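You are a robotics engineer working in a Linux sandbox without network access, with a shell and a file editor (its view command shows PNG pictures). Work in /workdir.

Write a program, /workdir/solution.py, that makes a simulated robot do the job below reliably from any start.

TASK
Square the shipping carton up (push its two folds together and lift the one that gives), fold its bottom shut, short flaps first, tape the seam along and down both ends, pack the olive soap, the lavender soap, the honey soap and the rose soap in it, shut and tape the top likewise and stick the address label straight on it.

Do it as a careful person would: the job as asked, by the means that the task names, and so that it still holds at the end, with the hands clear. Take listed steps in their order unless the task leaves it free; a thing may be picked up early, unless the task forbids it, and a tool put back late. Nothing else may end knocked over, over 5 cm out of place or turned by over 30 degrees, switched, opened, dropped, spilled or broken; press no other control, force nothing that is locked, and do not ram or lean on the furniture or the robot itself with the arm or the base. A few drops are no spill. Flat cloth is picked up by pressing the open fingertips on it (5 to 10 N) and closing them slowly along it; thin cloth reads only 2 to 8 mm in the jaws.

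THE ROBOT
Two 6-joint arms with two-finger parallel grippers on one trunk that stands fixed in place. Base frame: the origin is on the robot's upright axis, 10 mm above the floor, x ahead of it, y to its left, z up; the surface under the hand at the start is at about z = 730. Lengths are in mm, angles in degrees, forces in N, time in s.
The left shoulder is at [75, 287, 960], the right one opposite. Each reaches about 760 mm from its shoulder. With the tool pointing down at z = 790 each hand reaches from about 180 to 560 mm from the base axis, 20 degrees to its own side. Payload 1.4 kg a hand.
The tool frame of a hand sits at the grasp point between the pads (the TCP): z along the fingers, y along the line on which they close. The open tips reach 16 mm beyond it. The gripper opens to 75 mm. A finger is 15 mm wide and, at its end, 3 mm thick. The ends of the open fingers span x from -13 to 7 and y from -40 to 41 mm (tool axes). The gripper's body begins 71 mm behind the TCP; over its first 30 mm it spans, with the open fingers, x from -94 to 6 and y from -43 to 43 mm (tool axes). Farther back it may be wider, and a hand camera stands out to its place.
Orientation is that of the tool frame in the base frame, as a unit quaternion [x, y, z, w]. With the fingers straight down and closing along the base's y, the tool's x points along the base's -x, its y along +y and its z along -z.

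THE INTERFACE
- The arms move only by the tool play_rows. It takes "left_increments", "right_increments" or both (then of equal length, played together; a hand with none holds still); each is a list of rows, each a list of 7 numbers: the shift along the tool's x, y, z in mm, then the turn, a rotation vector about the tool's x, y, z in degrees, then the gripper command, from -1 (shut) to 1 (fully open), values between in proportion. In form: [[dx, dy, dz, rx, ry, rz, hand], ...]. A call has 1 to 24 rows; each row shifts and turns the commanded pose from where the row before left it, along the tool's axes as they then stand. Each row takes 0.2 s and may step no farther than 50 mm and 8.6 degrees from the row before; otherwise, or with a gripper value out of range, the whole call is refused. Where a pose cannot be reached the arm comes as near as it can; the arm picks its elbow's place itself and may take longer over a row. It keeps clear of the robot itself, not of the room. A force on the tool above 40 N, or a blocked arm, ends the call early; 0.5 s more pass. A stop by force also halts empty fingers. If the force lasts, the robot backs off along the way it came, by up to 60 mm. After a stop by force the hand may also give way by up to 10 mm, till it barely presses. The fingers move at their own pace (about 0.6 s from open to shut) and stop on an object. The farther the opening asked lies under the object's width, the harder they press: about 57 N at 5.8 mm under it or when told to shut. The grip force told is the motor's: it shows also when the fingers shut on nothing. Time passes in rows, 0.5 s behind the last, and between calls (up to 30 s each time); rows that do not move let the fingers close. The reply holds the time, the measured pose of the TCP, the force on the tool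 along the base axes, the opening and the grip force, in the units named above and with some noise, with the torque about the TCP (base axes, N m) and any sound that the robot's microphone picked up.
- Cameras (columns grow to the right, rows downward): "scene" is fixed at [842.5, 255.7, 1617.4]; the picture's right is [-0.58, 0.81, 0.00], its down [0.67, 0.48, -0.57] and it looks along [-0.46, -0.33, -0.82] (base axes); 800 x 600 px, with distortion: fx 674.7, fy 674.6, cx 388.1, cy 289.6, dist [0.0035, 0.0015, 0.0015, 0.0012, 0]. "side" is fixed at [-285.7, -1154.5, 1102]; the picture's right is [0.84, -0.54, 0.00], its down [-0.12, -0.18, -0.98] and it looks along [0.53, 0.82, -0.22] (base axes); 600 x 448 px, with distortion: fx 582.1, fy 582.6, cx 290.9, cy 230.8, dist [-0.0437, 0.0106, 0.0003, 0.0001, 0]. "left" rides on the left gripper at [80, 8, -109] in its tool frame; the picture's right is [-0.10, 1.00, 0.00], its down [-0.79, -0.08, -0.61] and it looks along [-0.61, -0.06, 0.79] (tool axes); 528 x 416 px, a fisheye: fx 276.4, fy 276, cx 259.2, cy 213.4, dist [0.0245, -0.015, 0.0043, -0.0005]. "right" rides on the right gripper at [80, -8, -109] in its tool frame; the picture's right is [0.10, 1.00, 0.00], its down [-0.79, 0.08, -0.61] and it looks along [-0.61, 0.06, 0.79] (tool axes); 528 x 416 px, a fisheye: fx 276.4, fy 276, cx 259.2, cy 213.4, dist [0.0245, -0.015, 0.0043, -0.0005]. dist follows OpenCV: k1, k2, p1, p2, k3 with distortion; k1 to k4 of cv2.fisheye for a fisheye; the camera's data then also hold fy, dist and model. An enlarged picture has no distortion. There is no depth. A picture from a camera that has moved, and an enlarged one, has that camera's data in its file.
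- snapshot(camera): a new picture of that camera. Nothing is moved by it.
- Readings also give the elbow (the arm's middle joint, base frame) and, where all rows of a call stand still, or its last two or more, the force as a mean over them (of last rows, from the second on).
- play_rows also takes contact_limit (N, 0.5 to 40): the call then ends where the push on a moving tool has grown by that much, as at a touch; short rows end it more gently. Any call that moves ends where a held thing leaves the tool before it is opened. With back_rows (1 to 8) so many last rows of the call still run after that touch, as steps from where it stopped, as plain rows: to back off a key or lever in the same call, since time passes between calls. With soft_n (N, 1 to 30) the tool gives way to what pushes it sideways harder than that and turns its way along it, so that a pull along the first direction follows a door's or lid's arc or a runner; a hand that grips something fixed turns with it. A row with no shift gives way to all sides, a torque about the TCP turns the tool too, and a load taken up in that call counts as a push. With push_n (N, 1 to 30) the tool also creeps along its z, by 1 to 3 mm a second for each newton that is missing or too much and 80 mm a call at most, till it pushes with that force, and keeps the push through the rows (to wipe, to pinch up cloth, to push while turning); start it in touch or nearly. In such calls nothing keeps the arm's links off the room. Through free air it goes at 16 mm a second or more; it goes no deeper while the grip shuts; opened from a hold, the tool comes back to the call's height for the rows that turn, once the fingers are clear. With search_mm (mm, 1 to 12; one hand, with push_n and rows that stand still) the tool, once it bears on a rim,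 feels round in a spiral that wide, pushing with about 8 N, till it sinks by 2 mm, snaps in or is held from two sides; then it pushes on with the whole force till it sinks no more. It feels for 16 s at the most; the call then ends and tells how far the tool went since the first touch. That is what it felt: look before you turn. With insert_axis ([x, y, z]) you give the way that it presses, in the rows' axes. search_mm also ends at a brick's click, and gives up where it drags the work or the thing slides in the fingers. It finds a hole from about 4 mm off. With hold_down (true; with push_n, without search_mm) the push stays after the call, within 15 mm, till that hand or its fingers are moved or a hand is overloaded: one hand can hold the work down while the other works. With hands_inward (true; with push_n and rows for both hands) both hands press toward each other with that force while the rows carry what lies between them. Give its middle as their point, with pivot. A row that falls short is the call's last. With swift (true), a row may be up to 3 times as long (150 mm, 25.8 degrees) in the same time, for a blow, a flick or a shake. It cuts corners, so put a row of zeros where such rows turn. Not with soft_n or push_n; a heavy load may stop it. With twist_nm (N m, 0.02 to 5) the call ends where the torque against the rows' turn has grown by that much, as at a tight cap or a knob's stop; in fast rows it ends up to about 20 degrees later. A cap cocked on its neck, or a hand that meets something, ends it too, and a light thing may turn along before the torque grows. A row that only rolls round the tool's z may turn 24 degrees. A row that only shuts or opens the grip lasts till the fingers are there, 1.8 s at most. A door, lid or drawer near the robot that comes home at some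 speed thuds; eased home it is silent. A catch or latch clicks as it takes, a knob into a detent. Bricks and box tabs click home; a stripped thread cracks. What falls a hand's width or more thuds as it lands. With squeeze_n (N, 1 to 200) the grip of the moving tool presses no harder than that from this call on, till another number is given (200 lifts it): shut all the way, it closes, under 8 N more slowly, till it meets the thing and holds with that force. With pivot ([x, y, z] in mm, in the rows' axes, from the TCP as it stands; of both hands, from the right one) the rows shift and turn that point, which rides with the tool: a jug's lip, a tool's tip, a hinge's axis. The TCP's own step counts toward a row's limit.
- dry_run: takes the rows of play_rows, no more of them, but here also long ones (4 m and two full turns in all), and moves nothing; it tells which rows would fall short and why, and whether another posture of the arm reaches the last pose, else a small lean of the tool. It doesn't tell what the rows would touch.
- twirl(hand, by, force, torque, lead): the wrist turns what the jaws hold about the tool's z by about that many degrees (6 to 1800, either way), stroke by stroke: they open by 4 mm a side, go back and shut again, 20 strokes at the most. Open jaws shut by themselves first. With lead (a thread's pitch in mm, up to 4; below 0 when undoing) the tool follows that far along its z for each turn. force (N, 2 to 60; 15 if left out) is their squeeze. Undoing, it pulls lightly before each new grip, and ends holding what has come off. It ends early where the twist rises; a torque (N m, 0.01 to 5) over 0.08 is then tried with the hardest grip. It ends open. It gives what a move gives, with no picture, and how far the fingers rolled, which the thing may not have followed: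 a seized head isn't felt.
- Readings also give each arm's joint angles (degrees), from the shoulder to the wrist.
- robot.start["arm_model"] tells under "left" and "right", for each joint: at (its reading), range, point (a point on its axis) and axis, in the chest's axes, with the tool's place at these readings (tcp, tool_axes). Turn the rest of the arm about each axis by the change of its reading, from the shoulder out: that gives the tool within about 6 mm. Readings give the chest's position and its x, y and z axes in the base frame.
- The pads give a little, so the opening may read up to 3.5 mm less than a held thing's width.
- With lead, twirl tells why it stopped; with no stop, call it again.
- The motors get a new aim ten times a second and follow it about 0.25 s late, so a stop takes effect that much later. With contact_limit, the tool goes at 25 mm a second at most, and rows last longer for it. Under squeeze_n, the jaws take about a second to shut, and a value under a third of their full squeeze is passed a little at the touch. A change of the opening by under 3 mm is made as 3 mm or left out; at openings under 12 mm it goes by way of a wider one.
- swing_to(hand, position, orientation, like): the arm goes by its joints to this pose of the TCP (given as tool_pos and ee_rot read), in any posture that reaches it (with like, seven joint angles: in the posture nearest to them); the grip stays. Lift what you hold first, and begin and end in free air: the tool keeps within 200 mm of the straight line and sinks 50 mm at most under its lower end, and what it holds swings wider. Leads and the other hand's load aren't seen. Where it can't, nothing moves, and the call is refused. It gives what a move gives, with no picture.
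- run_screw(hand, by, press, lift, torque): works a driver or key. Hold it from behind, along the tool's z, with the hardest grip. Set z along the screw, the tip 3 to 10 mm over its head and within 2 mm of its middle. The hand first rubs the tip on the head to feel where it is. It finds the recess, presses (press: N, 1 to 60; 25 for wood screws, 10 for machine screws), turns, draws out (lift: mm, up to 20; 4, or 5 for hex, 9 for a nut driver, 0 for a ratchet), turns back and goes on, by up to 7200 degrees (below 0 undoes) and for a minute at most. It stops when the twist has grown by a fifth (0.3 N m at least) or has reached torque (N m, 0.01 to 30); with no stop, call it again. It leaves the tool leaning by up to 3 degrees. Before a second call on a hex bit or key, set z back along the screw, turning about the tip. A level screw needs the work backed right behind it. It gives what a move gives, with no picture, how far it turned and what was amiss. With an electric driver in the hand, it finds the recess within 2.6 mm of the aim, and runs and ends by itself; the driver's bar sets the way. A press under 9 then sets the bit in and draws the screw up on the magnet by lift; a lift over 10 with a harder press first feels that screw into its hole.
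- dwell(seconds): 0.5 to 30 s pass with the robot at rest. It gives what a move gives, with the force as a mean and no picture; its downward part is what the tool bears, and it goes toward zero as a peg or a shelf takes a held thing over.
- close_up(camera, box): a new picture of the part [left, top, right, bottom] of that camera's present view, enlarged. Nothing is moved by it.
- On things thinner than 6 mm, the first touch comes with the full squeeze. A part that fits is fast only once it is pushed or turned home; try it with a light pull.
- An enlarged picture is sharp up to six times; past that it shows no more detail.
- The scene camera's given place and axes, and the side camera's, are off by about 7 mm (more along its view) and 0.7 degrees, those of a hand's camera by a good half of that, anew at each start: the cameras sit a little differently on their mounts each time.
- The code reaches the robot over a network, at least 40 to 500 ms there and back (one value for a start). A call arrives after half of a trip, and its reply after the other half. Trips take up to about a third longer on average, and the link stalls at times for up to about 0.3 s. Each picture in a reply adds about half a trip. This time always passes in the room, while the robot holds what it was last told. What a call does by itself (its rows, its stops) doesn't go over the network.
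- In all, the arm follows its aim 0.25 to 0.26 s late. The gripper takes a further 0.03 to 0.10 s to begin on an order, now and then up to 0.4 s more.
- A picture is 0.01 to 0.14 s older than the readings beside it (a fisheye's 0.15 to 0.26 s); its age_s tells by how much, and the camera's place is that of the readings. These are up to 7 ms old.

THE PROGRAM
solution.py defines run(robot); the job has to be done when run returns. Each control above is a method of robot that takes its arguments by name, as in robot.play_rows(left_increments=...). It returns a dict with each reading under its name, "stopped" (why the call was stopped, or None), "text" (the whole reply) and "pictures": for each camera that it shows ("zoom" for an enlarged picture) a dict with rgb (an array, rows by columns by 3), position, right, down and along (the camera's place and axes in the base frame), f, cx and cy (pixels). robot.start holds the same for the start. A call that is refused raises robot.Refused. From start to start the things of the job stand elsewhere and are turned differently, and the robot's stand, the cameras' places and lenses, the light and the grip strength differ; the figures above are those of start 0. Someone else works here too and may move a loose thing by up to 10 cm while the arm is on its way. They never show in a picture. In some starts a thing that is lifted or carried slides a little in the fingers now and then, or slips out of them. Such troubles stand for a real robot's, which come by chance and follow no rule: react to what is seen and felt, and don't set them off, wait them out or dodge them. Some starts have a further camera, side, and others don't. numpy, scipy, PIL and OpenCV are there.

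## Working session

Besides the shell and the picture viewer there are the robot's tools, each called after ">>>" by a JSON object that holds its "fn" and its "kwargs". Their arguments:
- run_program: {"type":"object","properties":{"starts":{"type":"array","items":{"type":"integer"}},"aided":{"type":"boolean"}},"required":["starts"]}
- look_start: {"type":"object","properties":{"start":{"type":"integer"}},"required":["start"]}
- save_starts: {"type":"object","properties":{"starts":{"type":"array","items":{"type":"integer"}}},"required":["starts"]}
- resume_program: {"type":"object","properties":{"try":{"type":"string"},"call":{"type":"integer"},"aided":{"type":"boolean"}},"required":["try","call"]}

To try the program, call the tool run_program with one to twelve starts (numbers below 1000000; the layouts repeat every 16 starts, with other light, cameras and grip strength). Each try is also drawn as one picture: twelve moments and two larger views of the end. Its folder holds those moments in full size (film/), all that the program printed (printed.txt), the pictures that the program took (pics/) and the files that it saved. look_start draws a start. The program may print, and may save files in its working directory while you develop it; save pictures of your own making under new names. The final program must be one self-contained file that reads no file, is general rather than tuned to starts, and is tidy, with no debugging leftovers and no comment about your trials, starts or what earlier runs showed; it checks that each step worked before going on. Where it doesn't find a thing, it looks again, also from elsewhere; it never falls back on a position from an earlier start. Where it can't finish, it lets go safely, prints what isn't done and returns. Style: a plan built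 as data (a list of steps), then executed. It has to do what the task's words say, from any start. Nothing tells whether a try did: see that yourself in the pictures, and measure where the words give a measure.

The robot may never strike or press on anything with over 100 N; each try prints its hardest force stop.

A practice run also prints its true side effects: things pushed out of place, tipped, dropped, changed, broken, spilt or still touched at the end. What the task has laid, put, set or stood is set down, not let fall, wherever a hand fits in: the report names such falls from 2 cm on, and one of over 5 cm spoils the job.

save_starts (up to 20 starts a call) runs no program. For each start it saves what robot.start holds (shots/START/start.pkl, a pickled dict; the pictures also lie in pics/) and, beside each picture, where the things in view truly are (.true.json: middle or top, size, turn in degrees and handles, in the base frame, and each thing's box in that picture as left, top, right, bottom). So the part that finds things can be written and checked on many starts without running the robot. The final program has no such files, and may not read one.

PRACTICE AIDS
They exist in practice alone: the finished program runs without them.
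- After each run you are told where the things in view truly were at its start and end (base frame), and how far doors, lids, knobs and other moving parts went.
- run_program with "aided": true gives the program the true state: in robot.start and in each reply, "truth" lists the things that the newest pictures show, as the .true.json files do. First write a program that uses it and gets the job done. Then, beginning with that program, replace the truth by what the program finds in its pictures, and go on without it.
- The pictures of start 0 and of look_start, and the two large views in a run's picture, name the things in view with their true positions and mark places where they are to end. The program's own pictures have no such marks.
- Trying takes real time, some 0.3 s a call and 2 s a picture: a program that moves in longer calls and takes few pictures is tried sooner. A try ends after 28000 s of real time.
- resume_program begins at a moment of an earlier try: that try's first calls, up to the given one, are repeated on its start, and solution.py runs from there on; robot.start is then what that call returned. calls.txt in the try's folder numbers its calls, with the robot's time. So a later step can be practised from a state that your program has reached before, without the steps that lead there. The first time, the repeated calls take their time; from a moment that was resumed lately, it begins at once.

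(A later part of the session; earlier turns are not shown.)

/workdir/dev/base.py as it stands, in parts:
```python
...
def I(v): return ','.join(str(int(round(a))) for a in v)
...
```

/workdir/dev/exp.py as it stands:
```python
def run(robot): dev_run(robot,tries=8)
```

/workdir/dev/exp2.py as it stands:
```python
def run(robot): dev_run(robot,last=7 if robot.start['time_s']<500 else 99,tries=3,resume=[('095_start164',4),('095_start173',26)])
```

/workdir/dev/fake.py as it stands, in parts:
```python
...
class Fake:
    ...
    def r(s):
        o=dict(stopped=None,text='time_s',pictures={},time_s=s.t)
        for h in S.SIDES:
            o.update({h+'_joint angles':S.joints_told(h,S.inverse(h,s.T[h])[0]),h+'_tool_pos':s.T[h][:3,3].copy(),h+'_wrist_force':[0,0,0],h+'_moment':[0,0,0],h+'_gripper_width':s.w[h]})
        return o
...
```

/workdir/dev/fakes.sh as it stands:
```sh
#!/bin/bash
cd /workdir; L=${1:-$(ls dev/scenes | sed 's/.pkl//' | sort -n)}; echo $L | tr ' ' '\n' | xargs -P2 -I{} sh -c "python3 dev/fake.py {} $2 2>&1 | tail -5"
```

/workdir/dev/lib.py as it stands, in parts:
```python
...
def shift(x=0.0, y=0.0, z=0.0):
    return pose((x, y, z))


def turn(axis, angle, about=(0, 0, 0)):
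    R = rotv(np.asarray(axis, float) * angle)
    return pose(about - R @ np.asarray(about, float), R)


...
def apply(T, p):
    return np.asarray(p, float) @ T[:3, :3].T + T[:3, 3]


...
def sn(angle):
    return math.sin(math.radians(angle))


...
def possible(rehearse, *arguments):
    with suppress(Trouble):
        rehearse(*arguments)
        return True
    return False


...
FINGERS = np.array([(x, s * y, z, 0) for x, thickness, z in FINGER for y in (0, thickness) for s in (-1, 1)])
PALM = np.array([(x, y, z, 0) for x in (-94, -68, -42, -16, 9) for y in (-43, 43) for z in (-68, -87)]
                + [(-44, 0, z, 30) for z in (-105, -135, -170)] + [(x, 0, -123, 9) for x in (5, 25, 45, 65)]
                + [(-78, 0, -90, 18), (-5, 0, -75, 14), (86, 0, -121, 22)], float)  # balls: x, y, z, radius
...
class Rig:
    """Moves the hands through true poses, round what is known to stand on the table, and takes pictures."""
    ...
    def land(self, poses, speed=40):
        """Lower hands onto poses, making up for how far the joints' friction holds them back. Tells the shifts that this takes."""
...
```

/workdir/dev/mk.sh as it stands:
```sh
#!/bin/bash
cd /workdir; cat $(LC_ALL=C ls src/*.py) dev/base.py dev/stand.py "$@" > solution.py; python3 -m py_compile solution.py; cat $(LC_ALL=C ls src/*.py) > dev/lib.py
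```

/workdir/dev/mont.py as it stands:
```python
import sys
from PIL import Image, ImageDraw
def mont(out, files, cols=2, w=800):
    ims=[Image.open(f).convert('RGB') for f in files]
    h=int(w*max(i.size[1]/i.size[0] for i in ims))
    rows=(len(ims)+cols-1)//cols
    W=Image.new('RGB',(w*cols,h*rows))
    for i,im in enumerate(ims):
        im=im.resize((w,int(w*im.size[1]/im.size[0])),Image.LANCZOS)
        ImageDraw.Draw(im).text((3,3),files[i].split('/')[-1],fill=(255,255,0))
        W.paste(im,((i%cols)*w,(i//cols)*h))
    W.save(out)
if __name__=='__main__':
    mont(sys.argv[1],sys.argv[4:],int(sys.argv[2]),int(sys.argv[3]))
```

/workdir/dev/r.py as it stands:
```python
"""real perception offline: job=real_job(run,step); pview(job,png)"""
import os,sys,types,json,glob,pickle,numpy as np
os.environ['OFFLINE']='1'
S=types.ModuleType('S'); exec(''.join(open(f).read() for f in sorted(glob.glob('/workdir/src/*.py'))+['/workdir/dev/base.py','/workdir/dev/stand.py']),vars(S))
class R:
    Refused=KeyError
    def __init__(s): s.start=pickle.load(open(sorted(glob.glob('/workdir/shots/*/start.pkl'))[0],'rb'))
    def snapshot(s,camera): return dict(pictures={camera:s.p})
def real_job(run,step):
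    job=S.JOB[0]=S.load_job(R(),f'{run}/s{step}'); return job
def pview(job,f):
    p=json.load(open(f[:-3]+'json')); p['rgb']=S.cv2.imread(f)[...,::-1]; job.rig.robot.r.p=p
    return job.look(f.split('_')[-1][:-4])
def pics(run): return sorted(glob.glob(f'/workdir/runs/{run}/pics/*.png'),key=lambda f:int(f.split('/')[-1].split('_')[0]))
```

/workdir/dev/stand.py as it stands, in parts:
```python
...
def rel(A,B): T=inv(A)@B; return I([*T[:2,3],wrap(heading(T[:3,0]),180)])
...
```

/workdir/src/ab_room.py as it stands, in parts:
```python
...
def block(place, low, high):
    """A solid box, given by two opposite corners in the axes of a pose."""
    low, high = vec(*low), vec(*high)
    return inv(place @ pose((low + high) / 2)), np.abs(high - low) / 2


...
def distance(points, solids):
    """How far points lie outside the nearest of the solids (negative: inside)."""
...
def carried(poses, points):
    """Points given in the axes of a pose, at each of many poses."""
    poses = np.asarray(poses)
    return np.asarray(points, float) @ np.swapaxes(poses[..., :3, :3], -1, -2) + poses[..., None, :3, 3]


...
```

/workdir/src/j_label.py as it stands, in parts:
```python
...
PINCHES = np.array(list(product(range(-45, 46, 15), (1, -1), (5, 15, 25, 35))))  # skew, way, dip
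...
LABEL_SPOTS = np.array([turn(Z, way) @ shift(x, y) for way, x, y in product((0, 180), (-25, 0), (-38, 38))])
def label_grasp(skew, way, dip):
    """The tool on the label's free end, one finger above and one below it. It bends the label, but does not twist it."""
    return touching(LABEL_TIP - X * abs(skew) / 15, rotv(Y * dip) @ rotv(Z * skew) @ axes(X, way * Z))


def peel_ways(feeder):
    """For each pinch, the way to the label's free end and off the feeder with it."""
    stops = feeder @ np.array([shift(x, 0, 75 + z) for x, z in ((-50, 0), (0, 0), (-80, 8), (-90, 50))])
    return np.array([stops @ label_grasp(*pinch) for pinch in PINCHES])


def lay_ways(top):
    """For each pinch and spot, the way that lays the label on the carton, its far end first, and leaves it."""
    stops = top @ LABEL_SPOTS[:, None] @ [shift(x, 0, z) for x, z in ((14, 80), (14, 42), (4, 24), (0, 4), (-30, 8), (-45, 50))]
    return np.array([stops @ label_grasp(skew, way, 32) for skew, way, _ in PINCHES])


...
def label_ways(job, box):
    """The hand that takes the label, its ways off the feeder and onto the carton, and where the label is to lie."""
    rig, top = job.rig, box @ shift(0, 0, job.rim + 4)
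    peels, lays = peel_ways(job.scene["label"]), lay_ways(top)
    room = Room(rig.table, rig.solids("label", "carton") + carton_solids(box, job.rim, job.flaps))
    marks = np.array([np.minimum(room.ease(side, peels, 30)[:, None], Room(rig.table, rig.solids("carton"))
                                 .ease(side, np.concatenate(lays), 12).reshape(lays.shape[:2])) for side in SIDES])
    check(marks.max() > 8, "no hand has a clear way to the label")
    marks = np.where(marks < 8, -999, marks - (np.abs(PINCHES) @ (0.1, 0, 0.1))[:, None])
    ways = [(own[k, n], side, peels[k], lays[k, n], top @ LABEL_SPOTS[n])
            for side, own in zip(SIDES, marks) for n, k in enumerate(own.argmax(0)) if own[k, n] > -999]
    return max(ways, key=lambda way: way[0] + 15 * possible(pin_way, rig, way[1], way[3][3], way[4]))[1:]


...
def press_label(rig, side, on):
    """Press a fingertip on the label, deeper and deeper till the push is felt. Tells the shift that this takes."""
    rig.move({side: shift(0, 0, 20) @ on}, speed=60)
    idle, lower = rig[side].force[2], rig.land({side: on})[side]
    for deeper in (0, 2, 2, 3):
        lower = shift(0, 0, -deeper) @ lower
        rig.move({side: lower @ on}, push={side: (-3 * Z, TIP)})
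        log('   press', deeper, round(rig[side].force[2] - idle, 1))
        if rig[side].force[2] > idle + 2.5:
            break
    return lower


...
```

>>> {"fn": "resume_program", "kwargs": {"try": "095_start173", "call": 627, "aided": true}}

```text
start 173: the program ran to its end; ended at 1295 s after 79 calls; force stops 0; side effects: none; picture: runs/099_start173/film.png
truly, at the start (base frame, mm): shipping carton middle [392.0, -241.0, 733.0], turned -9.0 degrees; olive soap middle [334.0, -3.0, 748.0], turned -22.0 degrees; shipping carton inside top [386.0, -280.0, 810.0], turned -9.0 degrees; lavender soap middle [289.0, 152.0, 748.0], turned -20.0 degrees; honey soap middle [448.0, -3.0, 748.0], turned -97.0 degrees; rose soap middle [529.0, 157.0, 748.0], turned 97.0 degrees; address label middle [555.0, -39.0, 806.0], turned -71.0 degrees; shipping carton left top flap middle [370.0, -157.0, 739.0], turned to 0.0 degrees (shut 90.0, open 0.0); shipping carton left wall middle [358.0, -236.0, 739.0], turned to 2.0 degrees (shut 90.0, open 0.0); shipping carton front top flap middle [406.0, -159.0, 733.0], turned to 0.0 degrees (shut 90.0, open 0.0); shipping carton left bottom flap middle [345.0, -315.0, 739.0], turned to 0.0 degrees (shut 90.0, open 0.0); shipping carton front bottom flap middle [379.0, -324.0, 733.0], turned to 0.0 degrees (shut 90.0, open 0.0); label feeder middle [591.0, -27.0, 769.0], turned -71.0 degrees; shipping carton back top flap middle [554.0, -182.0, 742.0], turned to 0.0 degrees (shut 90.0, open 0.0); shipping carton back wall middle [540.0, -265.0, 742.0], turned to 178.0 degrees (shut 90.0, open 0.0); shipping carton back bottom flap middle [527.0, -348.0, 742.0], turned to 0.0 degrees (shut 90.0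, open 0.0)
truly, at the end (base frame, mm): shipping carton middle [470.0, -181.0, 779.0], turned -58.0 degrees; olive soap middle [446.0, -262.0, 755.0], turned 121.0 degrees; shipping carton inside top [404.0, -221.0, 739.0], turned -58.0 degrees; lavender soap middle [387.0, -168.0, 755.0], turned -57.0 degrees; honey soap middle [452.0, -264.0, 788.0], turned 123.0 degrees; rose soap middle [392.0, -171.0, 788.0], turned -53.0 degrees; address label middle [361.0, -217.0, 826.0], turned -149.0 degrees; shipping carton back top flap middle [375.0, -247.0, 824.0], turned to 90.2 degrees (shut 90.0, open 0.0); shipping carton right top flap middle [443.0, -288.0, 820.0], turned to 89.9 degrees (shut 90.0, open 0.0); shipping carton back wall middle [342.0, -267.0, 779.0], turned to 92.6 degrees (shut 90.0, open 0.0); shipping carton left top flap middle [369.0, -160.0, 820.0], turned to 89.9 degrees (shut 90.0, open 0.0); shipping carton front top flap middle [437.0, -201.0, 824.0], turned to 90.2 degrees (shut 90.0, open 0.0); shipping carton right wall middle [465.0, -319.0, 779.0], turned to 87.4 degrees (shut 90.0, open 0.0); shipping carton left wall middle [347.0, -129.0, 779.0], turned to 87.4 degrees (shut 90.0, open 0.0); shipping carton back bottom flap middle [375.0, -247.0, 733.0], turned to 90.0 degrees (shut 90.0, open 0.0); shipping carton right bottom flap middle [443.0, -288.0, 737.0], turned to 89.7 degrees (shut 90.0, open 0.0)
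truly, parts that move: shipping carton left top flap turns from 90 (shut) to 0 (open) degrees: 0 at the start, 0 to 101 on the way, 89.9 at the end; shipping carton left wall turns from 90 (shut) to 0 (open) degrees: 2 at the start, 2 to 134.6 on the way, 87.4 at the end; shipping carton front top flap turns from 90 (shut) to 0 (open) degrees: 0 at the start, -1.5 to 90.3 on the way, 90.2 at the end; shipping carton left bottom flap turns from 90 (shut) to 0 (open) degrees: 0 at the start, 0 to 117.3 on the way, 89.7 at the end; shipping carton front bottom flap turns from 90 (shut) to 0 (open) degrees: 0 at the start, -1.8 to 90.3 on the way, 90 at the end; shipping carton back top flap turns from 90 (shut) to 0 (open) degrees: 0 at the start, -2 to 90.3 on the way, 90.2 at the end; shipping carton back wall turns from 90 (shut) to 0 (open) degrees: 178 at the start, 45.4 to 178 on the way, 92.6 at the end; shipping carton back bottom flap turns from 90 (shut) to 0 (open) degrees: 0 at the start, -6.7 to 90.3 on the way, 90 at the end
```

```bash
cd /workdir; cat runs/098*/log.txt runs/099*/log.txt | cut -c1-160
```

```text
#4 [81] 168s slide the flat carton within reach
   lag 1,5
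   drag F 7,7
   drag F 10,5
  [94] carton r 381,-96,-73 d -13,-13,-12 a 2 true [2.0] q 87/1
   lag 3,4
   drag F 10,8
   drag F 14,5
  [107] carton r 385,-97,-70 d -10,-10,-9 a 2 true [2.0] q 81/0
   lag 2,7
   drag F 13,8
   drag F 15,10
  [120] carton r 392,-100,-66 d -4,-6,-5 a 2 true [2.0] q 81/1
#5 [121] 246s square the carton up
   lift 2 r 253,2,8 F 5,1,-1 l -118,0,0 felt 1.1
   lift 2 r 248,0,11 F 13,1,0 l -115,-1,3 felt 1.1
   lift 10 r 246,-2,30 F 12,0,0 l -116,-1,3 felt 1.1
   lift 12 r 241,-4,37 F 20,3,3 l -114,-1,3 felt 1.1
   lift 20 r 240,0,55 F 9,-1,0 l -116,-1,2 felt 1.1
   lift 35 r 225,4,90 F 6,4,1 l -118,0,1 felt 1.1
[139] pressed |r 418,-159,926 e8,-7,2 4d F4,-2,16 w75.0
[143] bent |r 375,-75,886 e0,2,1 0d F2,-1,15 w74.7
  [150] carton l 393,-99,-66 d -1,1,0 a 91 true [88.1] q 90/1
#6 [151] 308s stand the carton bottom up
  nudge l 57,-8,-16 at -118,63,10 for 45,-7,-26
[154] nudged |l 440,0,767 e-1,-1,-1 0d F1,-1,-2 w0.0
  [158] carton r 408,-163,-79 d 8,-2,2 a 85 true [80.8] q 80/2
  nudge r -22,2,-10 at 116,-105,10 for -20,0,-13
[162] nudged |r 302,-297,765 e6,-3,-2 1d F-1,2,0 w0.0
  [167] carton r 407,-140,-87 d -2,1,3 a 80 true [80.5] q 85/1
[174] pinched |r 367,-146,966 e0,2,-5 1d F-1,-2,1 w2.7
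  [182] carton r 344,-152,-86 d 9,6,0 a 0,0,0,0 true 0,1,0,0 sh 80/80 q 77/4
#7 [183] end
#26 [627] 1158s stick the label on
  [630] label r d 0,-2,-2 q 100/0
  label left 68,-71,-18 -25,-38,0 True
[635] shut |l 514,-54,814 e1,0,5 1d F-1,1,2 w0.3
  label slip 0,-1,0,2 15 0.74 0.0
   lag 15
   lag 1
   press 0 -0.5
   press 2 1.7
   press 2 4.9
[654] laid |l 360,-193,857 e4,-2,29 7d F-3,6,18 w0.3 |r 375,-263,842 e0,3,3 1d F-1,0,6 w0.0
  stuck -38,-39,2 0.97
#27 [666] 1226s smooth the label down
   lag 1
   press 0 0.5
   press 2 1.9
   press 2 6.7
  stuck -38,-39,1 0.97
#28 [684] 1262s put the tape gun back
  [687] gun r d 1,1,0 q 94/0
  slide r 488,-546,758 0,0,14 at 31,0,31 tilt 27
  [691] gun r d 3,0,0 q 71/1
[693] slide |r 423,-589,760 e-2,-1,-1 1d F0,0,1 w21.8
[695] slid |r 421,-575,760 e-3,-2,-1 0d F2,-5,4 w21.8
  [701] gun r d -2,-3,0 q 97/1
#29 [706] end
```

```bash
cd /workdir/dev; sed -n 30,57p ../src/ab_room.py; sed -n 136,185p ../src/ab_room.py; cat > t.py <<'E'
from r import *
own=np.vstack([S.FINGERS,S.PALM])
box=[S.block(S.HERE,(-114,-79,-99),(114,79,0))]
lays=S.lay_ways(S.HERE)
for k,(skew,way,dip) in enumerate(S.PINCHES):
    if dip!=5: continue
    p=S.carried(lays[k][:,3],own[:,:3])
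    print(skew,way,'lowest',S.I([(p[0,a:b,2]-own[a:b,3]).min() for a,b in((0,8),(8,16),(16,len(S.FINGERS)),(len(S.FINGERS),999))]),'gap',S.I((S.distance(p[:,8:],box)-own[8:,3]).min(1)))
E
python3 t.py
```

```text
def block(place, low, high):
    """A solid box, given by two opposite corners in the axes of a pose."""
    low, high = vec(*low), vec(*high)
    return inv(place @ pose((low + high) / 2)), np.abs(high - low) / 2


BEAM = block(np.eye(4), (-100, -440, 700), (140, 440, 895))
MAST = block(np.eye(4), (-200, -90, 895), (20, 90, 1800))
BEAM_CORE = block(np.eye(4), (-100, -430, 835), (138, 430, 835))
NO_LOAD = np.zeros((0, 4))
FINGER = np.array([(6, 3, 16), (-6, 3, 16), (6, 6, 0), (-19, 6, 0), (6, 12, -16), (-14, 12, -16), (-34, 12, -16),
                   (7, 20, -33), (-20, 20, -33), (-52, 20, -33), (8, 28, -50), (-18, 28, -50), (-44, 28, -50),
                   (-72, 26, -44), (-94, 28, -52)], float)  # x, thickness, z
FINGERS = np.array([(x, s * y, z, 0) for x, thickness, z in FINGER for y in (0, thickness) for s in (-1, 1)])
PALM = np.array([(x, y, z, 0) for x in (-94, -68, -42, -16, 9) for y in (-43, 43) for z in (-68, -87)]
                + [(-44, 0, z, 30) for z in (-105, -135, -170)] + [(x, 0, -123, 9) for x in (5, 25, 45, 65)]
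                + [(-78, 0, -90, 18), (-5, 0, -75, 14), (86, 0, -121, 22)], float)  # balls: x, y, z, radius
JAW = ((0, 2, 10, 9), (-8, 3, -10, 15), (-6, 8, -34, 16), (-34, 6, -29, 15), (-8, 15, -56, 19), (-46, 14, -54, 19), (-82, 18, -57, 16))
JAWS = np.array([vec(*ball) * (1, s, 1, 1) for ball in JAW for s in (-1, 1)])
FIST = np.array([(-22, 0, -78, 36), (-66, 0, -78, 36), (-44, 0, -125, 33), (-44, 0, -170, 30), (10, 0, -123, 14),
                 (36, 0, -123, 13), (60, 0, -123, 13), (86, 0, -121, 20)], float)
ARM = [(1, (0, 0, 90, 40)), (1, (0, 0, 180, 42)), (2, (0, 0, 0, 57)), (2, (-53, 40, 31, 46)), (2, (-53, -40, 31, 46)),
       (2, (-60, 0, 95, 35)), (2, (-64, 0, 135, 35)), (2, (-64, 0, 172, 35)), (2, (-61, 0, 215, 44)), (3, (-2, 0, 3, 48)),
       (3, (-5, 0, 27, 43)), (3, (-68, 0, 58, 34)), (3, (-72, 0, 82, 31)), (4, (0, 0, 12, 30))]  # joint, ball
ATTITUDES = np.array([rotv(Z * way) @ rotv(Y * -tilt) @ rotv(Z * (roll - way)) @ down()
                      for tilt in range(12, 76, 8) for way in range(0, 360, 15) for roll in range(0, 360, 15)])




class Room:
    """The obstacles round one arm, and the force that its fingertips are to exert among them."""

    def __init__(self, table, solids, other=None, push=None):
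        self.table, self.solids, self.other, self.push = table, solids, other, push

    def clearance(self, side, q, opening=0.0, load=NO_LOAD):
        own = opened(FINGERS, opening, PALM, load)
        points, radii = placed(side, q, own)
        least = (distance(points, self.solids) - radii).min(-1)
        # The table's height is known better than the rest, and the fingertips may touch it.
        least = np.minimum(least, 3 * (points[..., 16:, 2] - radii[16:] - self.table).min(-1))
        # The robot keeps the posture that is asked for off itself, not the one that results.
        asked = (q if self.push is None else leaned(side, q, [(self.push, TIP)])) - ZERO_ERRORS[side]
        least = np.minimum(least, off_body(*placed(side, asked, own)))
        if self.other is not None:
            for posture, others in zip((q, asked), self.other[0]):
                points, radii = bulk(side, posture, opening, load)
                gaps = (cdist(points.reshape(-1, 3), others) - self.other[1]).min(1)
                least = np.minimum(least, (gaps.reshape(points.shape[:-1]) - radii).min(-1))
        return least

    def ease(self, side, paths, opening=0.0, load=NO_LOAD):
        """A mark for each path, from its least clearance and joint margin; one over zero can be gone."""
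        paths = np.asarray(paths)
        if len(paths) > 1 and paths[..., 0, 0].size > 700:
            return np.concatenate([self.ease(side, half, opening, load) for half in np.array_split(paths, 2)])
        q, margin = inverse(side, paths)
        marks = 1.5 * margin.min(-1)
        fit = marks > 0
        if fit.any():
            both = np.stack([marks[fit], self.clearance(side, q[fit], opening, load).min(-1)])
            marks[fit] = np.minimum(both, 18).min(0) + 0.1 * np.minimum(both, 30).min(0) + 0.02 * np.minimum(both, 50).sum(0)
        return marks

    def choose(self, side, paths, what, opening=0.0, load=NO_LOAD, dislike=0.0, judged=slice(None)):
        """The easiest of some paths, judged by all or some of their poses."""
        paths = np.asarray(paths)
        marks = self.ease(side, paths[:, judged], opening, load)
        if marks.max() < 1:
            raise Trouble(f"the {side} hand has no clear way to {what}")
        return paths[np.where(marks < 1, -999, marks - dislike).argmax()]

    def route(self, side, start, end, opening, load):
        """Poses to go through by the joints, from one pose to another."""
        ends = [start, end]
        near = [shift(0, 0, up) @ T @ shift(0, 0, -back) for T in ends for up, back in
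                ((0, 60), (0, 130), (70, 0), (150, 0), (240, 0), (100, 80))]
-45 1 lowest -1,3,2,-4 gap 2,3,-4,3,2,3,-4,3
-45 -1 lowest -1,-2,-29,-36 gap -23,-2,-23,-2,-23,-2,-23,-2
-30 1 lowest 0,5,7,4 gap 5,5,4,5,5,5,4,5
-30 -1 lowest 0,1,-13,-19 gap -10,1,-12,1,-10,1,-12,1
-15 1 lowest 1,6,9,9 gap 6,6,6,6,6,6,6,6
-15 -1 lowest 1,4,2,-2 gap 2,4,-2,4,2,4,-2,4
0 1 lowest 1,7,11,12 gap 7,7,7,7,7,7,7,7
0 -1 lowest 1,7,11,12 gap 7,7,7,7,7,7,7,7
15 1 lowest 1,4,2,-2 gap 4,2,4,-2,4,2,4,-2
15 -1 lowest 1,6,9,9 gap 6,6,6,6,6,6,6,6
30 1 lowest 0,1,-13,-19 gap 1,-10,1,-12,1,-10,1,-12
30 -1 lowest 0,5,7,4 gap 5,5,5,4,5,5,5,4
45 1 lowest -1,-2,-29,-36 gap -2,-23,-2,-23,-2,-23,-2,-23
45 -1 lowest -1,3,2,-4 gap 3,2,3,-4,3,2,3,-4
```

```bash
cd /workdir; python3 - <<'E'
import sys; sys.path.insert(0,'dev'); from ed import *
fn('j_label','lay_ways','''
def laying_grasp(skew, way):
    """The grasp, steepened and if need be canted, with which the hand stays off the surface that the label is laid on."""
    body = np.vstack([FINGERS[16:], PALM])
    for cant, dip in product(range(0, 25, 4), (32, 38, 44)):
        grasp = shift(0, 0, 20 * sn(cant)) @ turn(X, -way * cant) @ label_grasp(skew, way, dip)
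        if (apply(grasp, body[:, :3])[:, 2] - body[:, 3]).min() > 2:
            break
    return grasp, cant


LAYING_GRASPS, CANTS = map(np.array, zip(*[laying_grasp(skew, way) for skew, way, _ in PINCHES]))


def lay_ways(top):
    """For each pinch and spot, the way that lays the label on the carton, its far end first, and leaves it."""
    stops = top @ LABEL_SPOTS[:, None] @ [shift(x, 0, z) for x, z in ((14, 80), (14, 42), (4, 24), (0, 4), (-30, 8), (-45, 50))]
    return np.array([stops @ grasp for grasp in LAYING_GRASPS])
''')
sub('j_label','(np.abs(PINCHES) @ (0.1, 0, 0.1))[:, None]','(np.abs(PINCHES) @ (0.1, 0, 0.1) + 0.7 * CANTS)[:, None]')
E
grep -n "CANTS" src/*.py | cut -c1-100; cd dev; cat > t.py <<'E'
from r import *
for k,(skew,way,dip) in enumerate(S.PINCHES):
    if dip==5: print(skew,way,S.CANTS[k],np.round(S.LAYING_GRASPS[k][:3,2],2))
for run in sorted(glob.glob('/workdir/runs/089*')+glob.glob('/workdir/runs/085*')+glob.glob('/workdir/runs/080*')+glob.glob('/workdir/runs/095*')):
    if not os.path.exists(run+'/s26.pkl'): continue
    job=real_job(run[14:],26)
    try: side,peel,lay,spot=S.label_ways(job,job.box)
    except S.Trouble as e: print(run[14:],int(run[23:])%16,e); continue
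    k=np.argmin([np.abs(p-peel).sum() for p in S.peel_ways(job.scene['label'])])
    print(run[14:],int(run[23:])%16,side,S.PINCHES[k],S.CANTS[k],S.rel(job.box,spot),S.possible(S.pin_way,job.rig,side,lay[3],spot))
E
python3 t.py
```

```text
src/i_soap.py:11:CANTS = vec(0, -8, 8, -15, 15)
src/i_soap.py:22:def canted(grasp, cants=CANTS):
src/i_soap.py:31:    return grasps, np.where(marks < 2, -99, marks - np.tile(np.abs(CANTS), 2) / 2)
src/i_soap.py:109:        order = order[inverse(side, spots[order, None] @ grasps[::len(CANTS)])[1].
src/j_label.py:35:LAYING_GRASPS, CANTS = map(np.array, zip(*[laying_grasp(skew, way) for skew, way, 
src/j_label.py:63:    marks = np.where(marks < 8, -999, marks - (np.abs(PINCHES) @ (0.1, 0, 0.1) + 0
-45 1 0 [ 0.5 -0.7 -0.5]
-45 -1 16 [ 0.6 -0.6 -0.6]
-30 1 0 [ 0.7 -0.5 -0.5]
-30 -1 8 [ 0.7 -0.4 -0.6]
-15 1 0 [ 0.8 -0.3 -0.5]
-15 -1 0 [ 0.7 -0.3 -0.7]
0 1 0 [ 0.8  0.  -0.5]
0 -1 0 [ 0.8  0.  -0.5]
15 1 0 [ 0.7  0.3 -0.7]
15 -1 0 [ 0.8  0.3 -0.5]
30 1 8 [ 0.7  0.4 -0.6]
30 -1 0 [ 0.7  0.5 -0.5]
45 1 16 [ 0.6  0.6 -0.6]
45 -1 0 [ 0.5  0.7 -0.5]
080_start112 0 left [ 0  1 25] 0 -25,38,0 True
080_start115 3 left [ 0 -1 25] 0 -25,-38,0 True
080_start117 5 right [15 -1 35] 0 -25,-38,0 False
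080_start119 7 left [ 0  1 25] 0 0,-38,0 True
080_start123 11 left [ 0 -1 15] 0 -25,-38,0 True
080_start124 12 left [ 0 -1 25] 0 -25,-38,0 True
080_start125 13 left [-45   1  35] 0 -25,-38,0 True
085_start129 1 left [ 0  1 15] 0 -25,38,0 True
085_start130 2 left [ 0  1 15] 0 -25,-38,0 True
085_start134 6 left [-45   1  25] 0 -25,-38,0 True
085_start136 8 no hand has a clear way to the label
085_start141 13 no hand has a clear way to the label
085_start142 14 left [ 0  1 25] 0 -25,-38,0 True
089_start144 0 left [ 0 -1 25] 0 -25,-38,0 True
089_start147 3 left [ 0 -1 25] 0 -25,-38,0 True
089_start148 4 left [ 0  1 35] 0 -25,38,0 True
089_start151 7 left [ 0  1 25] 0 -25,38,0 True
089_start152 8 left [-15  -1  25] 0 -25,-38,0 True
089_start153 9 left [ 0  1 25] 0 -25,-38,0 True
089_start154 10 left [ 0 -1 25] 0 -25,38,0 True
089_start155 11 left [ 0 -1 15] 0 -25,-38,0 True
089_start156 12 left [ 0 -1 25] 0 -25,-38,0 True
089_start157 13 no hand has a clear way to the label
089_start159 15 no hand has a clear way to the label
095_start173 13 left [-45  -1  15] 16 -25,-38,0 True
```

```bash
cd /workdir; sed -i 's/LAYING_GRASPS, CANTS/LAYING_GRASPS, LAYING_CANTS/; s/0.7 \* CANTS/0.7 * LAYING_CANTS/' src/j_label.py; cat >> dev/strip.py <<'E'
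top=collections.Counter(x for n in tree.body for x in ([n.name] if hasattr(n,'name') else [m.id for t in getattr(n,'targets',[]) for m in ast.walk(t) if isinstance(m,ast.Name)]))
print('twice',[n for n,c in top.items() if c>1])
E
python3 dev/strip.py; echo "def run(robot): dev_run(robot,last=28,tries=3,resume=[('095_start173',26),('089_start157',26)])" > dev/exp2.py; dev/mk.sh dev/exp2.py
```

```text
undefined []
unused [] attrs []
 local table_look {'bright'}
3187 lines; long []
twice []
```

>>> {"fn": "resume_program", "kwargs": {"try": "095_start173", "call": 627, "aided": true}}

```text
start 173: the program ran to its end; ended at 1261 s after 55 calls; force stops 0; side effects: none; picture: runs/100_start173/film.png
truly, at the start (base frame, mm): shipping carton middle [392.0, -241.0, 733.0], turned -9.0 degrees; olive soap middle [334.0, -3.0, 748.0], turned -22.0 degrees; shipping carton inside top [386.0, -280.0, 810.0], turned -9.0 degrees; lavender soap middle [289.0, 152.0, 748.0], turned -20.0 degrees; honey soap middle [448.0, -3.0, 748.0], turned -97.0 degrees; rose soap middle [529.0, 157.0, 748.0], turned 97.0 degrees; address label middle [555.0, -39.0, 806.0], turned -71.0 degrees; shipping carton left top flap middle [370.0, -157.0, 739.0], turned to 0.0 degrees (shut 90.0, open 0.0); shipping carton left wall middle [358.0, -236.0, 739.0], turned to 2.0 degrees (shut 90.0, open 0.0); shipping carton front top flap middle [406.0, -159.0, 733.0], turned to 0.0 degrees (shut 90.0, open 0.0); shipping carton left bottom flap middle [345.0, -315.0, 739.0], turned to 0.0 degrees (shut 90.0, open 0.0); shipping carton front bottom flap middle [379.0, -324.0, 733.0], turned to 0.0 degrees (shut 90.0, open 0.0); label feeder middle [591.0, -27.0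, 769.0], turned -71.0 degrees; shipping carton back top flap middle [554.0, -182.0, 742.0], turned to 0.0 degrees (shut 90.0, open 0.0); shipping carton back wall middle [540.0, -265.0, 742.0], turned to 178.0 degrees (shut 90.0, open 0.0); shipping carton back bottom flap middle [527.0, -348.0, 742.0], turned to 0.0 degrees (shut 90.0, open 0.0)
truly, at the end (base frame, mm): shipping carton middle [478.0, -192.0, 779.0], turned -61.0 degrees; address label middle [366.0, -223.0, 826.0], turned -149.0 degrees; shipping carton back top flap middle [380.0, -253.0, 824.0], turned to 90.2 degrees (shut 90.0, open 0.0); shipping carton left top flap middle [378.0, -166.0, 820.0], turned to 89.9 degrees (shut 90.0, open 0.0); shipping carton back wall middle [346.0, -271.0, 779.0], turned to 92.6 degrees (shut 90.0, open 0.0); shipping carton front top flap middle [444.0, -210.0, 824.0], turned to 90.2 degrees (shut 90.0, open 0.0); shipping carton right top flap middle [446.0, -297.0, 820.0], turned to 89.9 degrees (shut 90.0, open 0.0); shipping carton left wall middle [358.0, -133.0, 779.0], turned to 87.4 degrees (shut 90.0, open 0.0); shipping carton right wall middle [466.0, -329.0, 779.0], turned to 87.4 degrees (shut 90.0, open 0.0); red tape gun middle [460.0, -540.0, 760.0], turned 34.0 degrees; label feeder middle [591.0, -27.0, 769.0], turned -71.0 degrees
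truly, parts that move: shipping carton left top flap turns from 90 (shut) to 0 (open) degrees: 0 at the start, 0 to 90 on the way, 89.9 at the end; shipping carton left wall turns from 90 (shut) to 0 (open) degrees: 2 at the start, 2 to 87.4 on the way, 87.4 at the end; shipping carton front top flap turns from 90 (shut) to 0 (open) degrees: 0 at the start, 0 to 90.3 on the way, 90.2 at the end; shipping carton left bottom flap turns from 90 (shut) to 0 (open) degrees: 0 at the start, 0 to 0 on the way, 0 at the end; shipping carton front bottom flap turns from 90 (shut) to 0 (open) degrees: 0 at the start, 0 to 0 on the way, 0 at the end; shipping carton back top flap turns from 90 (shut) to 0 (open) degrees: 0 at the start, 0 to 90.3 on the way, 90.2 at the end; shipping carton back wall turns from 90 (shut) to 0 (open) degrees: 178 at the start, 92.6 to 178 on the way, 92.6 at the end; shipping carton back bottom flap turns from 90 (shut) to 0 (open) degrees: 0 at the start, 0 to 0 on the way, 0 at the end
```

```bash
cd /workdir; cat runs/100*/log.txt | cut -c1-160; python3 dev/mont.py dev/m.png 3 420 runs/100*/0*.png $(ls runs/100*/pics/*right.png | tail -1)
```

```text
#26 [627] 1158s stick the label on
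  [630] label r d 0,-1,-1 q 100/0
  label left 68,-71,-18 -25,-38,0 True
[635] shut |l 514,-54,815 e1,0,6 1d F-1,0,0 w0.3
  label slip 1,0,0,3 15 0.75 0.0
   lag 1
   lag 2
   press 0 -0.1
   press 2 6.1
[653] laid |l 354,-191,853 e0,1,4 0d F-2,3,0 w0.3 |r 375,-263,842 e1,3,3 1d F0,-1,7 w0.0
  stuck -29,-38,1 0.97
#27 [665] 1226s smooth the label down
   lag 1
   press 0 -0.5
   press 2 2.6
  stuck -30,-37,1 0.97
#28 [682] end
```

View /workdir/dev/m.png

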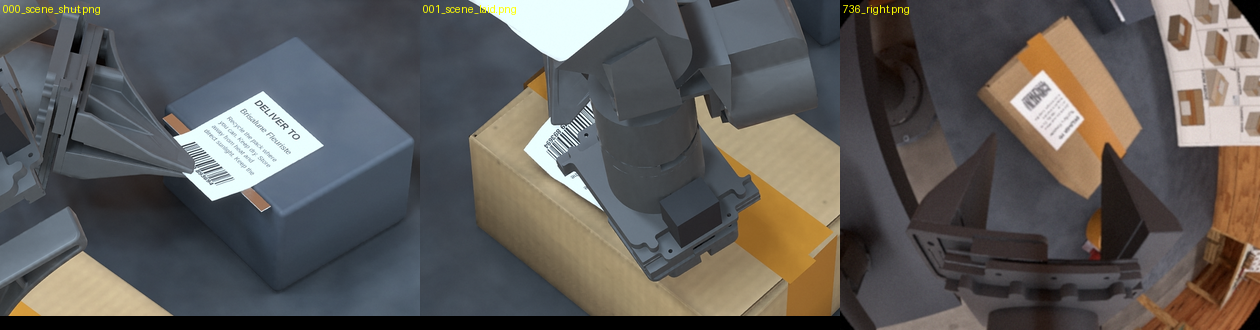

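```bash
cd /workdir; sed -i 's/for deeper in (0, 2, 2, 3):/for deeper in (2, 2, 2, 2, 3):/' src/j_label.py
dev/mk.sh dev/exp.py; time SHOW=FAIL dev/fakes.sh "133 141 136 134"
```

```text
         ~~^^^^^^^^^^^
  File "/workdir/solution.py", line 2929, in stick_label
    if not find_label(job, [OTHER[side]]):
           ~~~~~~~~~~^^^^^^^^^^^^^^^^^^^^
TypeError: <lambda>() takes 1 positional argument but 2 were given
         ~~^^^^^^^^^^^
  File "/workdir/solution.py", line 2929, in stick_label
    if not find_label(job, [OTHER[side]]):
           ~~~~~~~~~~^^^^^^^^^^^^^^^^^^^^
TypeError: <lambda>() takes 1 positional argument but 2 were given
         ~~^^^^^^^^^^^
  File "/workdir/solution.py", line 2929, in stick_label
    if not find_label(job, [OTHER[side]]):
           ~~~~~~~~~~^^^^^^^^^^^^^^^^^^^^
TypeError: <lambda>() takes 1 positional argument but 2 were given
         ~~^^^^^^^^^^^
  File "/workdir/solution.py", line 2929, in stick_label
    if not find_label(job, [OTHER[side]]):
           ~~~~~~~~~~^^^^^^^^^^^^^^^^^^^^
TypeError: <lambda>() takes 1 positional argument but 2 were given
real	2m41.602s
user	4m35.995s
sys	0m0.811s
```

>>> {"fn": "run_program", "kwargs": {"starts": [169,170,171,172,177,178,180,181,182,189,190,191], "aided": true}}

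```text
start 169: the program ran to its end; ended at 1417 s after 739 calls; force stops 0; side effects: none; picture: runs/101_start169/film.png
truly, at the start (base frame, mm): shipping carton middle [466.0, 47.0, 741.0], turned -77.0 degrees; olive soap middle [471.0, 233.0, 756.0], turned -67.0 degrees; shipping carton inside top [427.0, 37.0, 818.0], turned -77.0 degrees; lavender soap middle [287.0, 339.0, 756.0], turned -73.0 degrees; honey soap middle [432.0, 400.0, 756.0], turned 10.0 degrees; rose soap middle [332.0, 203.0, 756.0], turned -107.0 degrees; address label middle [553.0, 299.0, 815.0], turned -77.0 degrees; shipping carton left bottom flap middle [380.0, 62.0, 748.0], turned to 0.0 degrees (shut 90.0, open 0.0); shipping carton front bottom flap middle [384.0, 27.0, 741.0], turned to 0.0 degrees (shut 90.0, open 0.0); shipping carton back bottom flap middle [419.0, -119.0, 751.0], turned to 0.0 degrees (shut 90.0, open 0.0); shipping carton left wall middle [458.0, 81.0, 748.0], turned to 2.0 degrees (shut 90.0, open 0.0); shipping carton right bottom flap middle [431.0, -152.0, 744.0], turned to -0.0 degrees (shut 90.0, open 0.0); label feeder middle [590.0, 308.0, 777.0], turned -77.0 degrees; shipping carton back wall middle [501.0, -99.0, 751.0], turned to 178.0 degrees (shut 90.0, open 0.0); shipping carton left top flap middle [536.0, 99.0, 748.0], turned to 0.0 degrees (shut 90.0, open 0.0); shipping carton right wall middle [509.0, -134.0, 744.0], turned to 2.0 degrees (shut 90.0, open 0.0)
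truly, at the end (base frame, mm): shipping carton middle [544.0, -84.0, 787.0], turned -54.0 degrees; olive soap middle [526.0, -165.0, 763.0], turned 124.0 degrees; shipping carton inside top [482.0, -129.0, 747.0], turned -54.0 degrees; lavender soap middle [458.0, -85.0, 763.0], turned 125.0 degrees; honey soap middle [522.0, -174.0, 796.0], turned 126.0 degrees; rose soap middle [454.0, -90.0, 796.0], turned 126.0 degrees; address label middle [436.0, -133.0, 835.0], turned -145.0 degrees; shipping carton back top flap middle [454.0, -156.0, 833.0], turned to 90.2 degrees (shut 90.0, open 0.0); shipping carton back wall middle [423.0, -179.0, 787.0], turned to 92.5 degrees (shut 90.0, open 0.0); shipping carton right top flap middle [525.0, -192.0, 829.0], turned to 89.9 degrees (shut 90.0, open 0.0); shipping carton left top flap middle [442.0, -70.0, 829.0], turned to 89.9 degrees (shut 90.0, open 0.0); shipping carton front top flap middle [513.0, -106.0, 833.0], turned to 90.2 degrees (shut 90.0, open 0.0); shipping carton right wall middle [549.0, -222.0, 787.0], turned to 87.5 degrees (shut 90.0, open 0.0); shipping carton back bottom flap middle [454.0, -156.0, 741.0], turned to 90.0 degrees (shut 90.0, open 0.0); shipping carton left wall middle [418.0, -40.0, 787.0], turned to 87.5 degrees (shut 90.0, open 0.0); label feeder middle [590.0, 308.0, 777.0], turned -77.0 degrees
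truly, parts that move: shipping carton left bottom flap turns from 90 (shut) to 0 (open) degrees: 0 at the start, 0 to 123.2 on the way, 89.7 at the end; shipping carton front bottom flap turns from 90 (shut) to 0 (open) degrees: 0 at the start, -2 to 90.3 on the way, 90 at the end; shipping carton back bottom flap turns from 90 (shut) to 0 (open) degrees: 0 at the start, -4.9 to 90.3 on the way, 90 at the end; shipping carton left wall turns from 90 (shut) to 0 (open) degrees: 2 at the start, 2 to 135 on the way, 87.5 at the end; shipping carton right bottom flap turns from 90 (shut) to 0 (open) degrees: -0 at the start, -0 to 122.3 on the way, 89.7 at the end; shipping carton back wall turns from 90 (shut) to 0 (open) degrees: 178 at the start, 45 to 178 on the way, 92.5 at the end; shipping carton left top flap turns from 90 (shut) to 0 (open) degrees: 0 at the start, 0 to 101.1 on the way, 89.9 at the end; shipping carton right wall turns from 90 (shut) to 0 (open) degrees: 2 at the start, 2 to 135 on the way, 87.5 at the end
Could not pack soap 2 of 4: stopped in row 8 (left hand): the held thing left the tool; the commanded pose is now the measured one

start 170: the program ran to its end; ended at 1162 s after 700 calls; force stops 0; side effects: none; picture: runs/101_start170/film.png
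truly, at the start (base frame, mm): shipping carton middle [398.0, -245.0, 732.0], turned -115.0 degrees; olive soap middle [323.0, 4.0, 747.0], turned 177.0 degrees; shipping carton inside top [362.0, -228.0, 809.0], turned -115.0 degrees; lavender soap middle [365.0, 193.0, 747.0], turned 164.0 degrees; honey soap middle [459.0, -22.0, 747.0], turned 159.0 degrees; rose soap middle [482.0, 115.0, 747.0], turned 111.0 degrees; address label middle [583.0, 9.0, 805.0], turned -120.0 degrees; shipping carton left bottom flap middle [341.0, -179.0, 738.0], turned to 0.0 degrees (shut 90.0, open 0.0); shipping carton left wall middle [413.0, -213.0, 738.0], turned to 2.0 degrees (shut 90.0, open 0.0); shipping carton front bottom flap middle [322.0, -209.0, 732.0], turned to 0.0 degrees (shut 90.0, open 0.0); shipping carton left top flap middle [485.0, -247.0, 738.0], turned to 0.0 degrees (shut 90.0, open 0.0); shipping carton front top flap middle [474.0, -281.0, 732.0], turned to 0.0 degrees (shut 90.0, open 0.0); shipping carton back bottom flap middle [258.0, -344.0, 741.0], turned to 0.0 degrees (shut 90.0, open 0.0); shipping carton back wall middle [333.0, -380.0, 741.0], turned to 178.0 degrees (shut 90.0, open 0.0); shipping carton right bottom flap middle [246.0, -377.0, 734.0], turned to -0.0 degrees (shut 90.0, open 0.0); shipping carton right wall middle [318.0, -412.0, 734.0], turned to 2.0 degrees (shut 90.0, open 0.0)
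truly, at the end (base frame, mm): shipping carton middle [527.0, -107.0, 777.0], turned -52.0 degrees; olive soap middle [511.0, -197.0, 754.0], turned -52.0 degrees; shipping carton inside top [466.0, -154.0, 738.0], turned -52.0 degrees; lavender soap middle [447.0, -99.0, 754.0], turned 129.0 degrees; honey soap middle [512.0, -197.0, 787.0], turned 130.0 degrees; rose soap middle [441.0, -113.0, 787.0], turned -49.0 degrees; address label middle [423.0, -160.0, 825.0], turned -142.0 degrees; shipping carton back top flap middle [440.0, -183.0, 823.0], turned to 90.2 degrees (shut 90.0, open 0.0); shipping carton back wall middle [410.0, -207.0, 777.0], turned to 92.6 degrees (shut 90.0, open 0.0); shipping carton right top flap middle [513.0, -216.0, 819.0], turned to 89.9 degrees (shut 90.0, open 0.0); shipping carton left top flap middle [424.0, -98.0, 819.0], turned to 89.9 degrees (shut 90.0, open 0.0); shipping carton front top flap middle [497.0, -130.0, 823.0], turned to 90.2 degrees (shut 90.0, open 0.0); shipping carton back bottom flap middle [440.0, -183.0, 732.0], turned to 90.0 degrees (shut 90.0, open 0.0); shipping carton right wall middle [537.0, -245.0, 777.0], turned to 87.4 degrees (shut 90.0, open 0.0); shipping carton left wall middle [399.0, -69.0, 777.0], turned to 87.4 degrees (shut 90.0, open 0.0); red tape gun middle [273.0, -558.0, 759.0], turned -4.0 degrees
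truly, parts that move: shipping carton left bottom flap turns from 90 (shut) to 0 (open) degrees: 0 at the start, 0 to 119.6 on the way, 89.7 at the end; shipping carton left wall turns from 90 (shut) to 0 (open) degrees: 2 at the start, 2 to 134.8 on the way, 87.4 at the end; shipping carton front bottom flap turns from 90 (shut) to 0 (open) degrees: 0 at the start, -2.1 to 90.3 on the way, 90 at the end; shipping carton left top flap turns from 90 (shut) to 0 (open) degrees: 0 at the start, 0 to 101 on the way, 89.9 at the end; shipping carton front top flap turns from 90 (shut) to 0 (open) degrees: 0 at the start, -1.5 to 90.3 on the way, 90.2 at the end; shipping carton back bottom flap turns from 90 (shut) to 0 (open) degrees: 0 at the start, -5.9 to 90.3 on the way, 90 at the end; shipping carton back wall turns from 90 (shut) to 0 (open) degrees: 178 at the start, 45.2 to 178 on the way, 92.6 at the end; shipping carton right bottom flap turns from 90 (shut) to 0 (open) degrees: -0 at the start, -0 to 129.8 on the way, 89.7 at the end
Could not pack soap 4 of 4: stopped in row 2 (left hand): the held thing left the tool; the commanded pose is now the measured one

start 171: the program ran to its end; ended at 1447 s after 712 calls; force stops 0; side effects: none; picture: runs/101_start171/film.png
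truly, at the start (base frame, mm): shipping carton middle [442.0, -265.0, 733.0], turned -53.0 degrees; olive soap middle [426.0, -40.0, 748.0], turned 149.0 degrees; shipping carton inside top [411.0, -289.0, 810.0], turned -53.0 degrees; lavender soap middle [389.0, 200.0, 748.0], turned -176.0 degrees; honey soap middle [569.0, 176.0, 748.0], turned 146.0 degrees; rose soap middle [340.0, 56.0, 748.0], turned -107.0 degrees; address label middle [612.0, 9.0, 806.0], turned -130.0 degrees; shipping carton left bottom flap middle [357.0, -285.0, 740.0], turned to 0.0 degrees (shut 90.0, open 0.0); shipping carton left wall middle [421.0, -237.0, 740.0], turned to 2.0 degrees (shut 90.0, open 0.0); shipping carton left top flap middle [485.0, -189.0, 740.0], turned to 0.0 degrees (shut 90.0, open 0.0); shipping carton front bottom flap middle [375.0, -315.0, 733.0], turned to 0.0 degrees (shut 90.0, open 0.0); shipping carton front top flap middle [509.0, -214.0, 733.0], turned to 0.0 degrees (shut 90.0, open 0.0); shipping carton back bottom flap middle [466.0, -435.0, 742.0], turned to 0.0 degrees (shut 90.0, open 0.0); shipping carton back wall middle [533.0, -384.0, 742.0], turned to 178.0 degrees (shut 90.0, open 0.0); label feeder middle [641.0, -15.0, 769.0], turned -130.0 degrees
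truly, at the end (base frame, mm): shipping carton middle [537.0, -96.0, 779.0], turned -54.0 degrees; olive soap middle [523.0, -178.0, 755.0], turned -54.0 degrees; shipping carton inside top [475.0, -141.0, 739.0], turned -54.0 degrees; lavender soap middle [457.0, -88.0, 755.0], turned 127.0 degrees; honey soap middle [524.0, -177.0, 788.0], turned 125.0 degrees; rose soap middle [457.0, -94.0, 788.0], turned 129.0 degrees; address label middle [428.0, -144.0, 826.0], turned -145.0 degrees; shipping carton back top flap middle [447.0, -169.0, 824.0], turned to 90.2 degrees (shut 90.0, open 0.0); shipping carton back wall middle [416.0, -191.0, 779.0], turned to 92.6 degrees (shut 90.0, open 0.0); shipping carton right top flap middle [519.0, -204.0, 821.0], turned to 89.9 degrees (shut 90.0, open 0.0); shipping carton left top flap middle [435.0, -83.0, 821.0], turned to 89.9 degrees (shut 90.0, open 0.0); shipping carton front top flap middle [506.0, -118.0, 824.0], turned to 90.2 degrees (shut 90.0, open 0.0); shipping carton back bottom flap middle [447.0, -169.0, 733.0], turned to 90.0 degrees (shut 90.0, open 0.0); shipping carton right wall middle [542.0, -234.0, 779.0], turned to 87.4 degrees (shut 90.0, open 0.0); shipping carton left wall middle [411.0, -53.0, 779.0], turned to 87.4 degrees (shut 90.0, open 0.0); shipping carton right bottom flap middle [519.0, -204.0, 737.0], turned to 89.7 degrees (shut 90.0, open 0.0)
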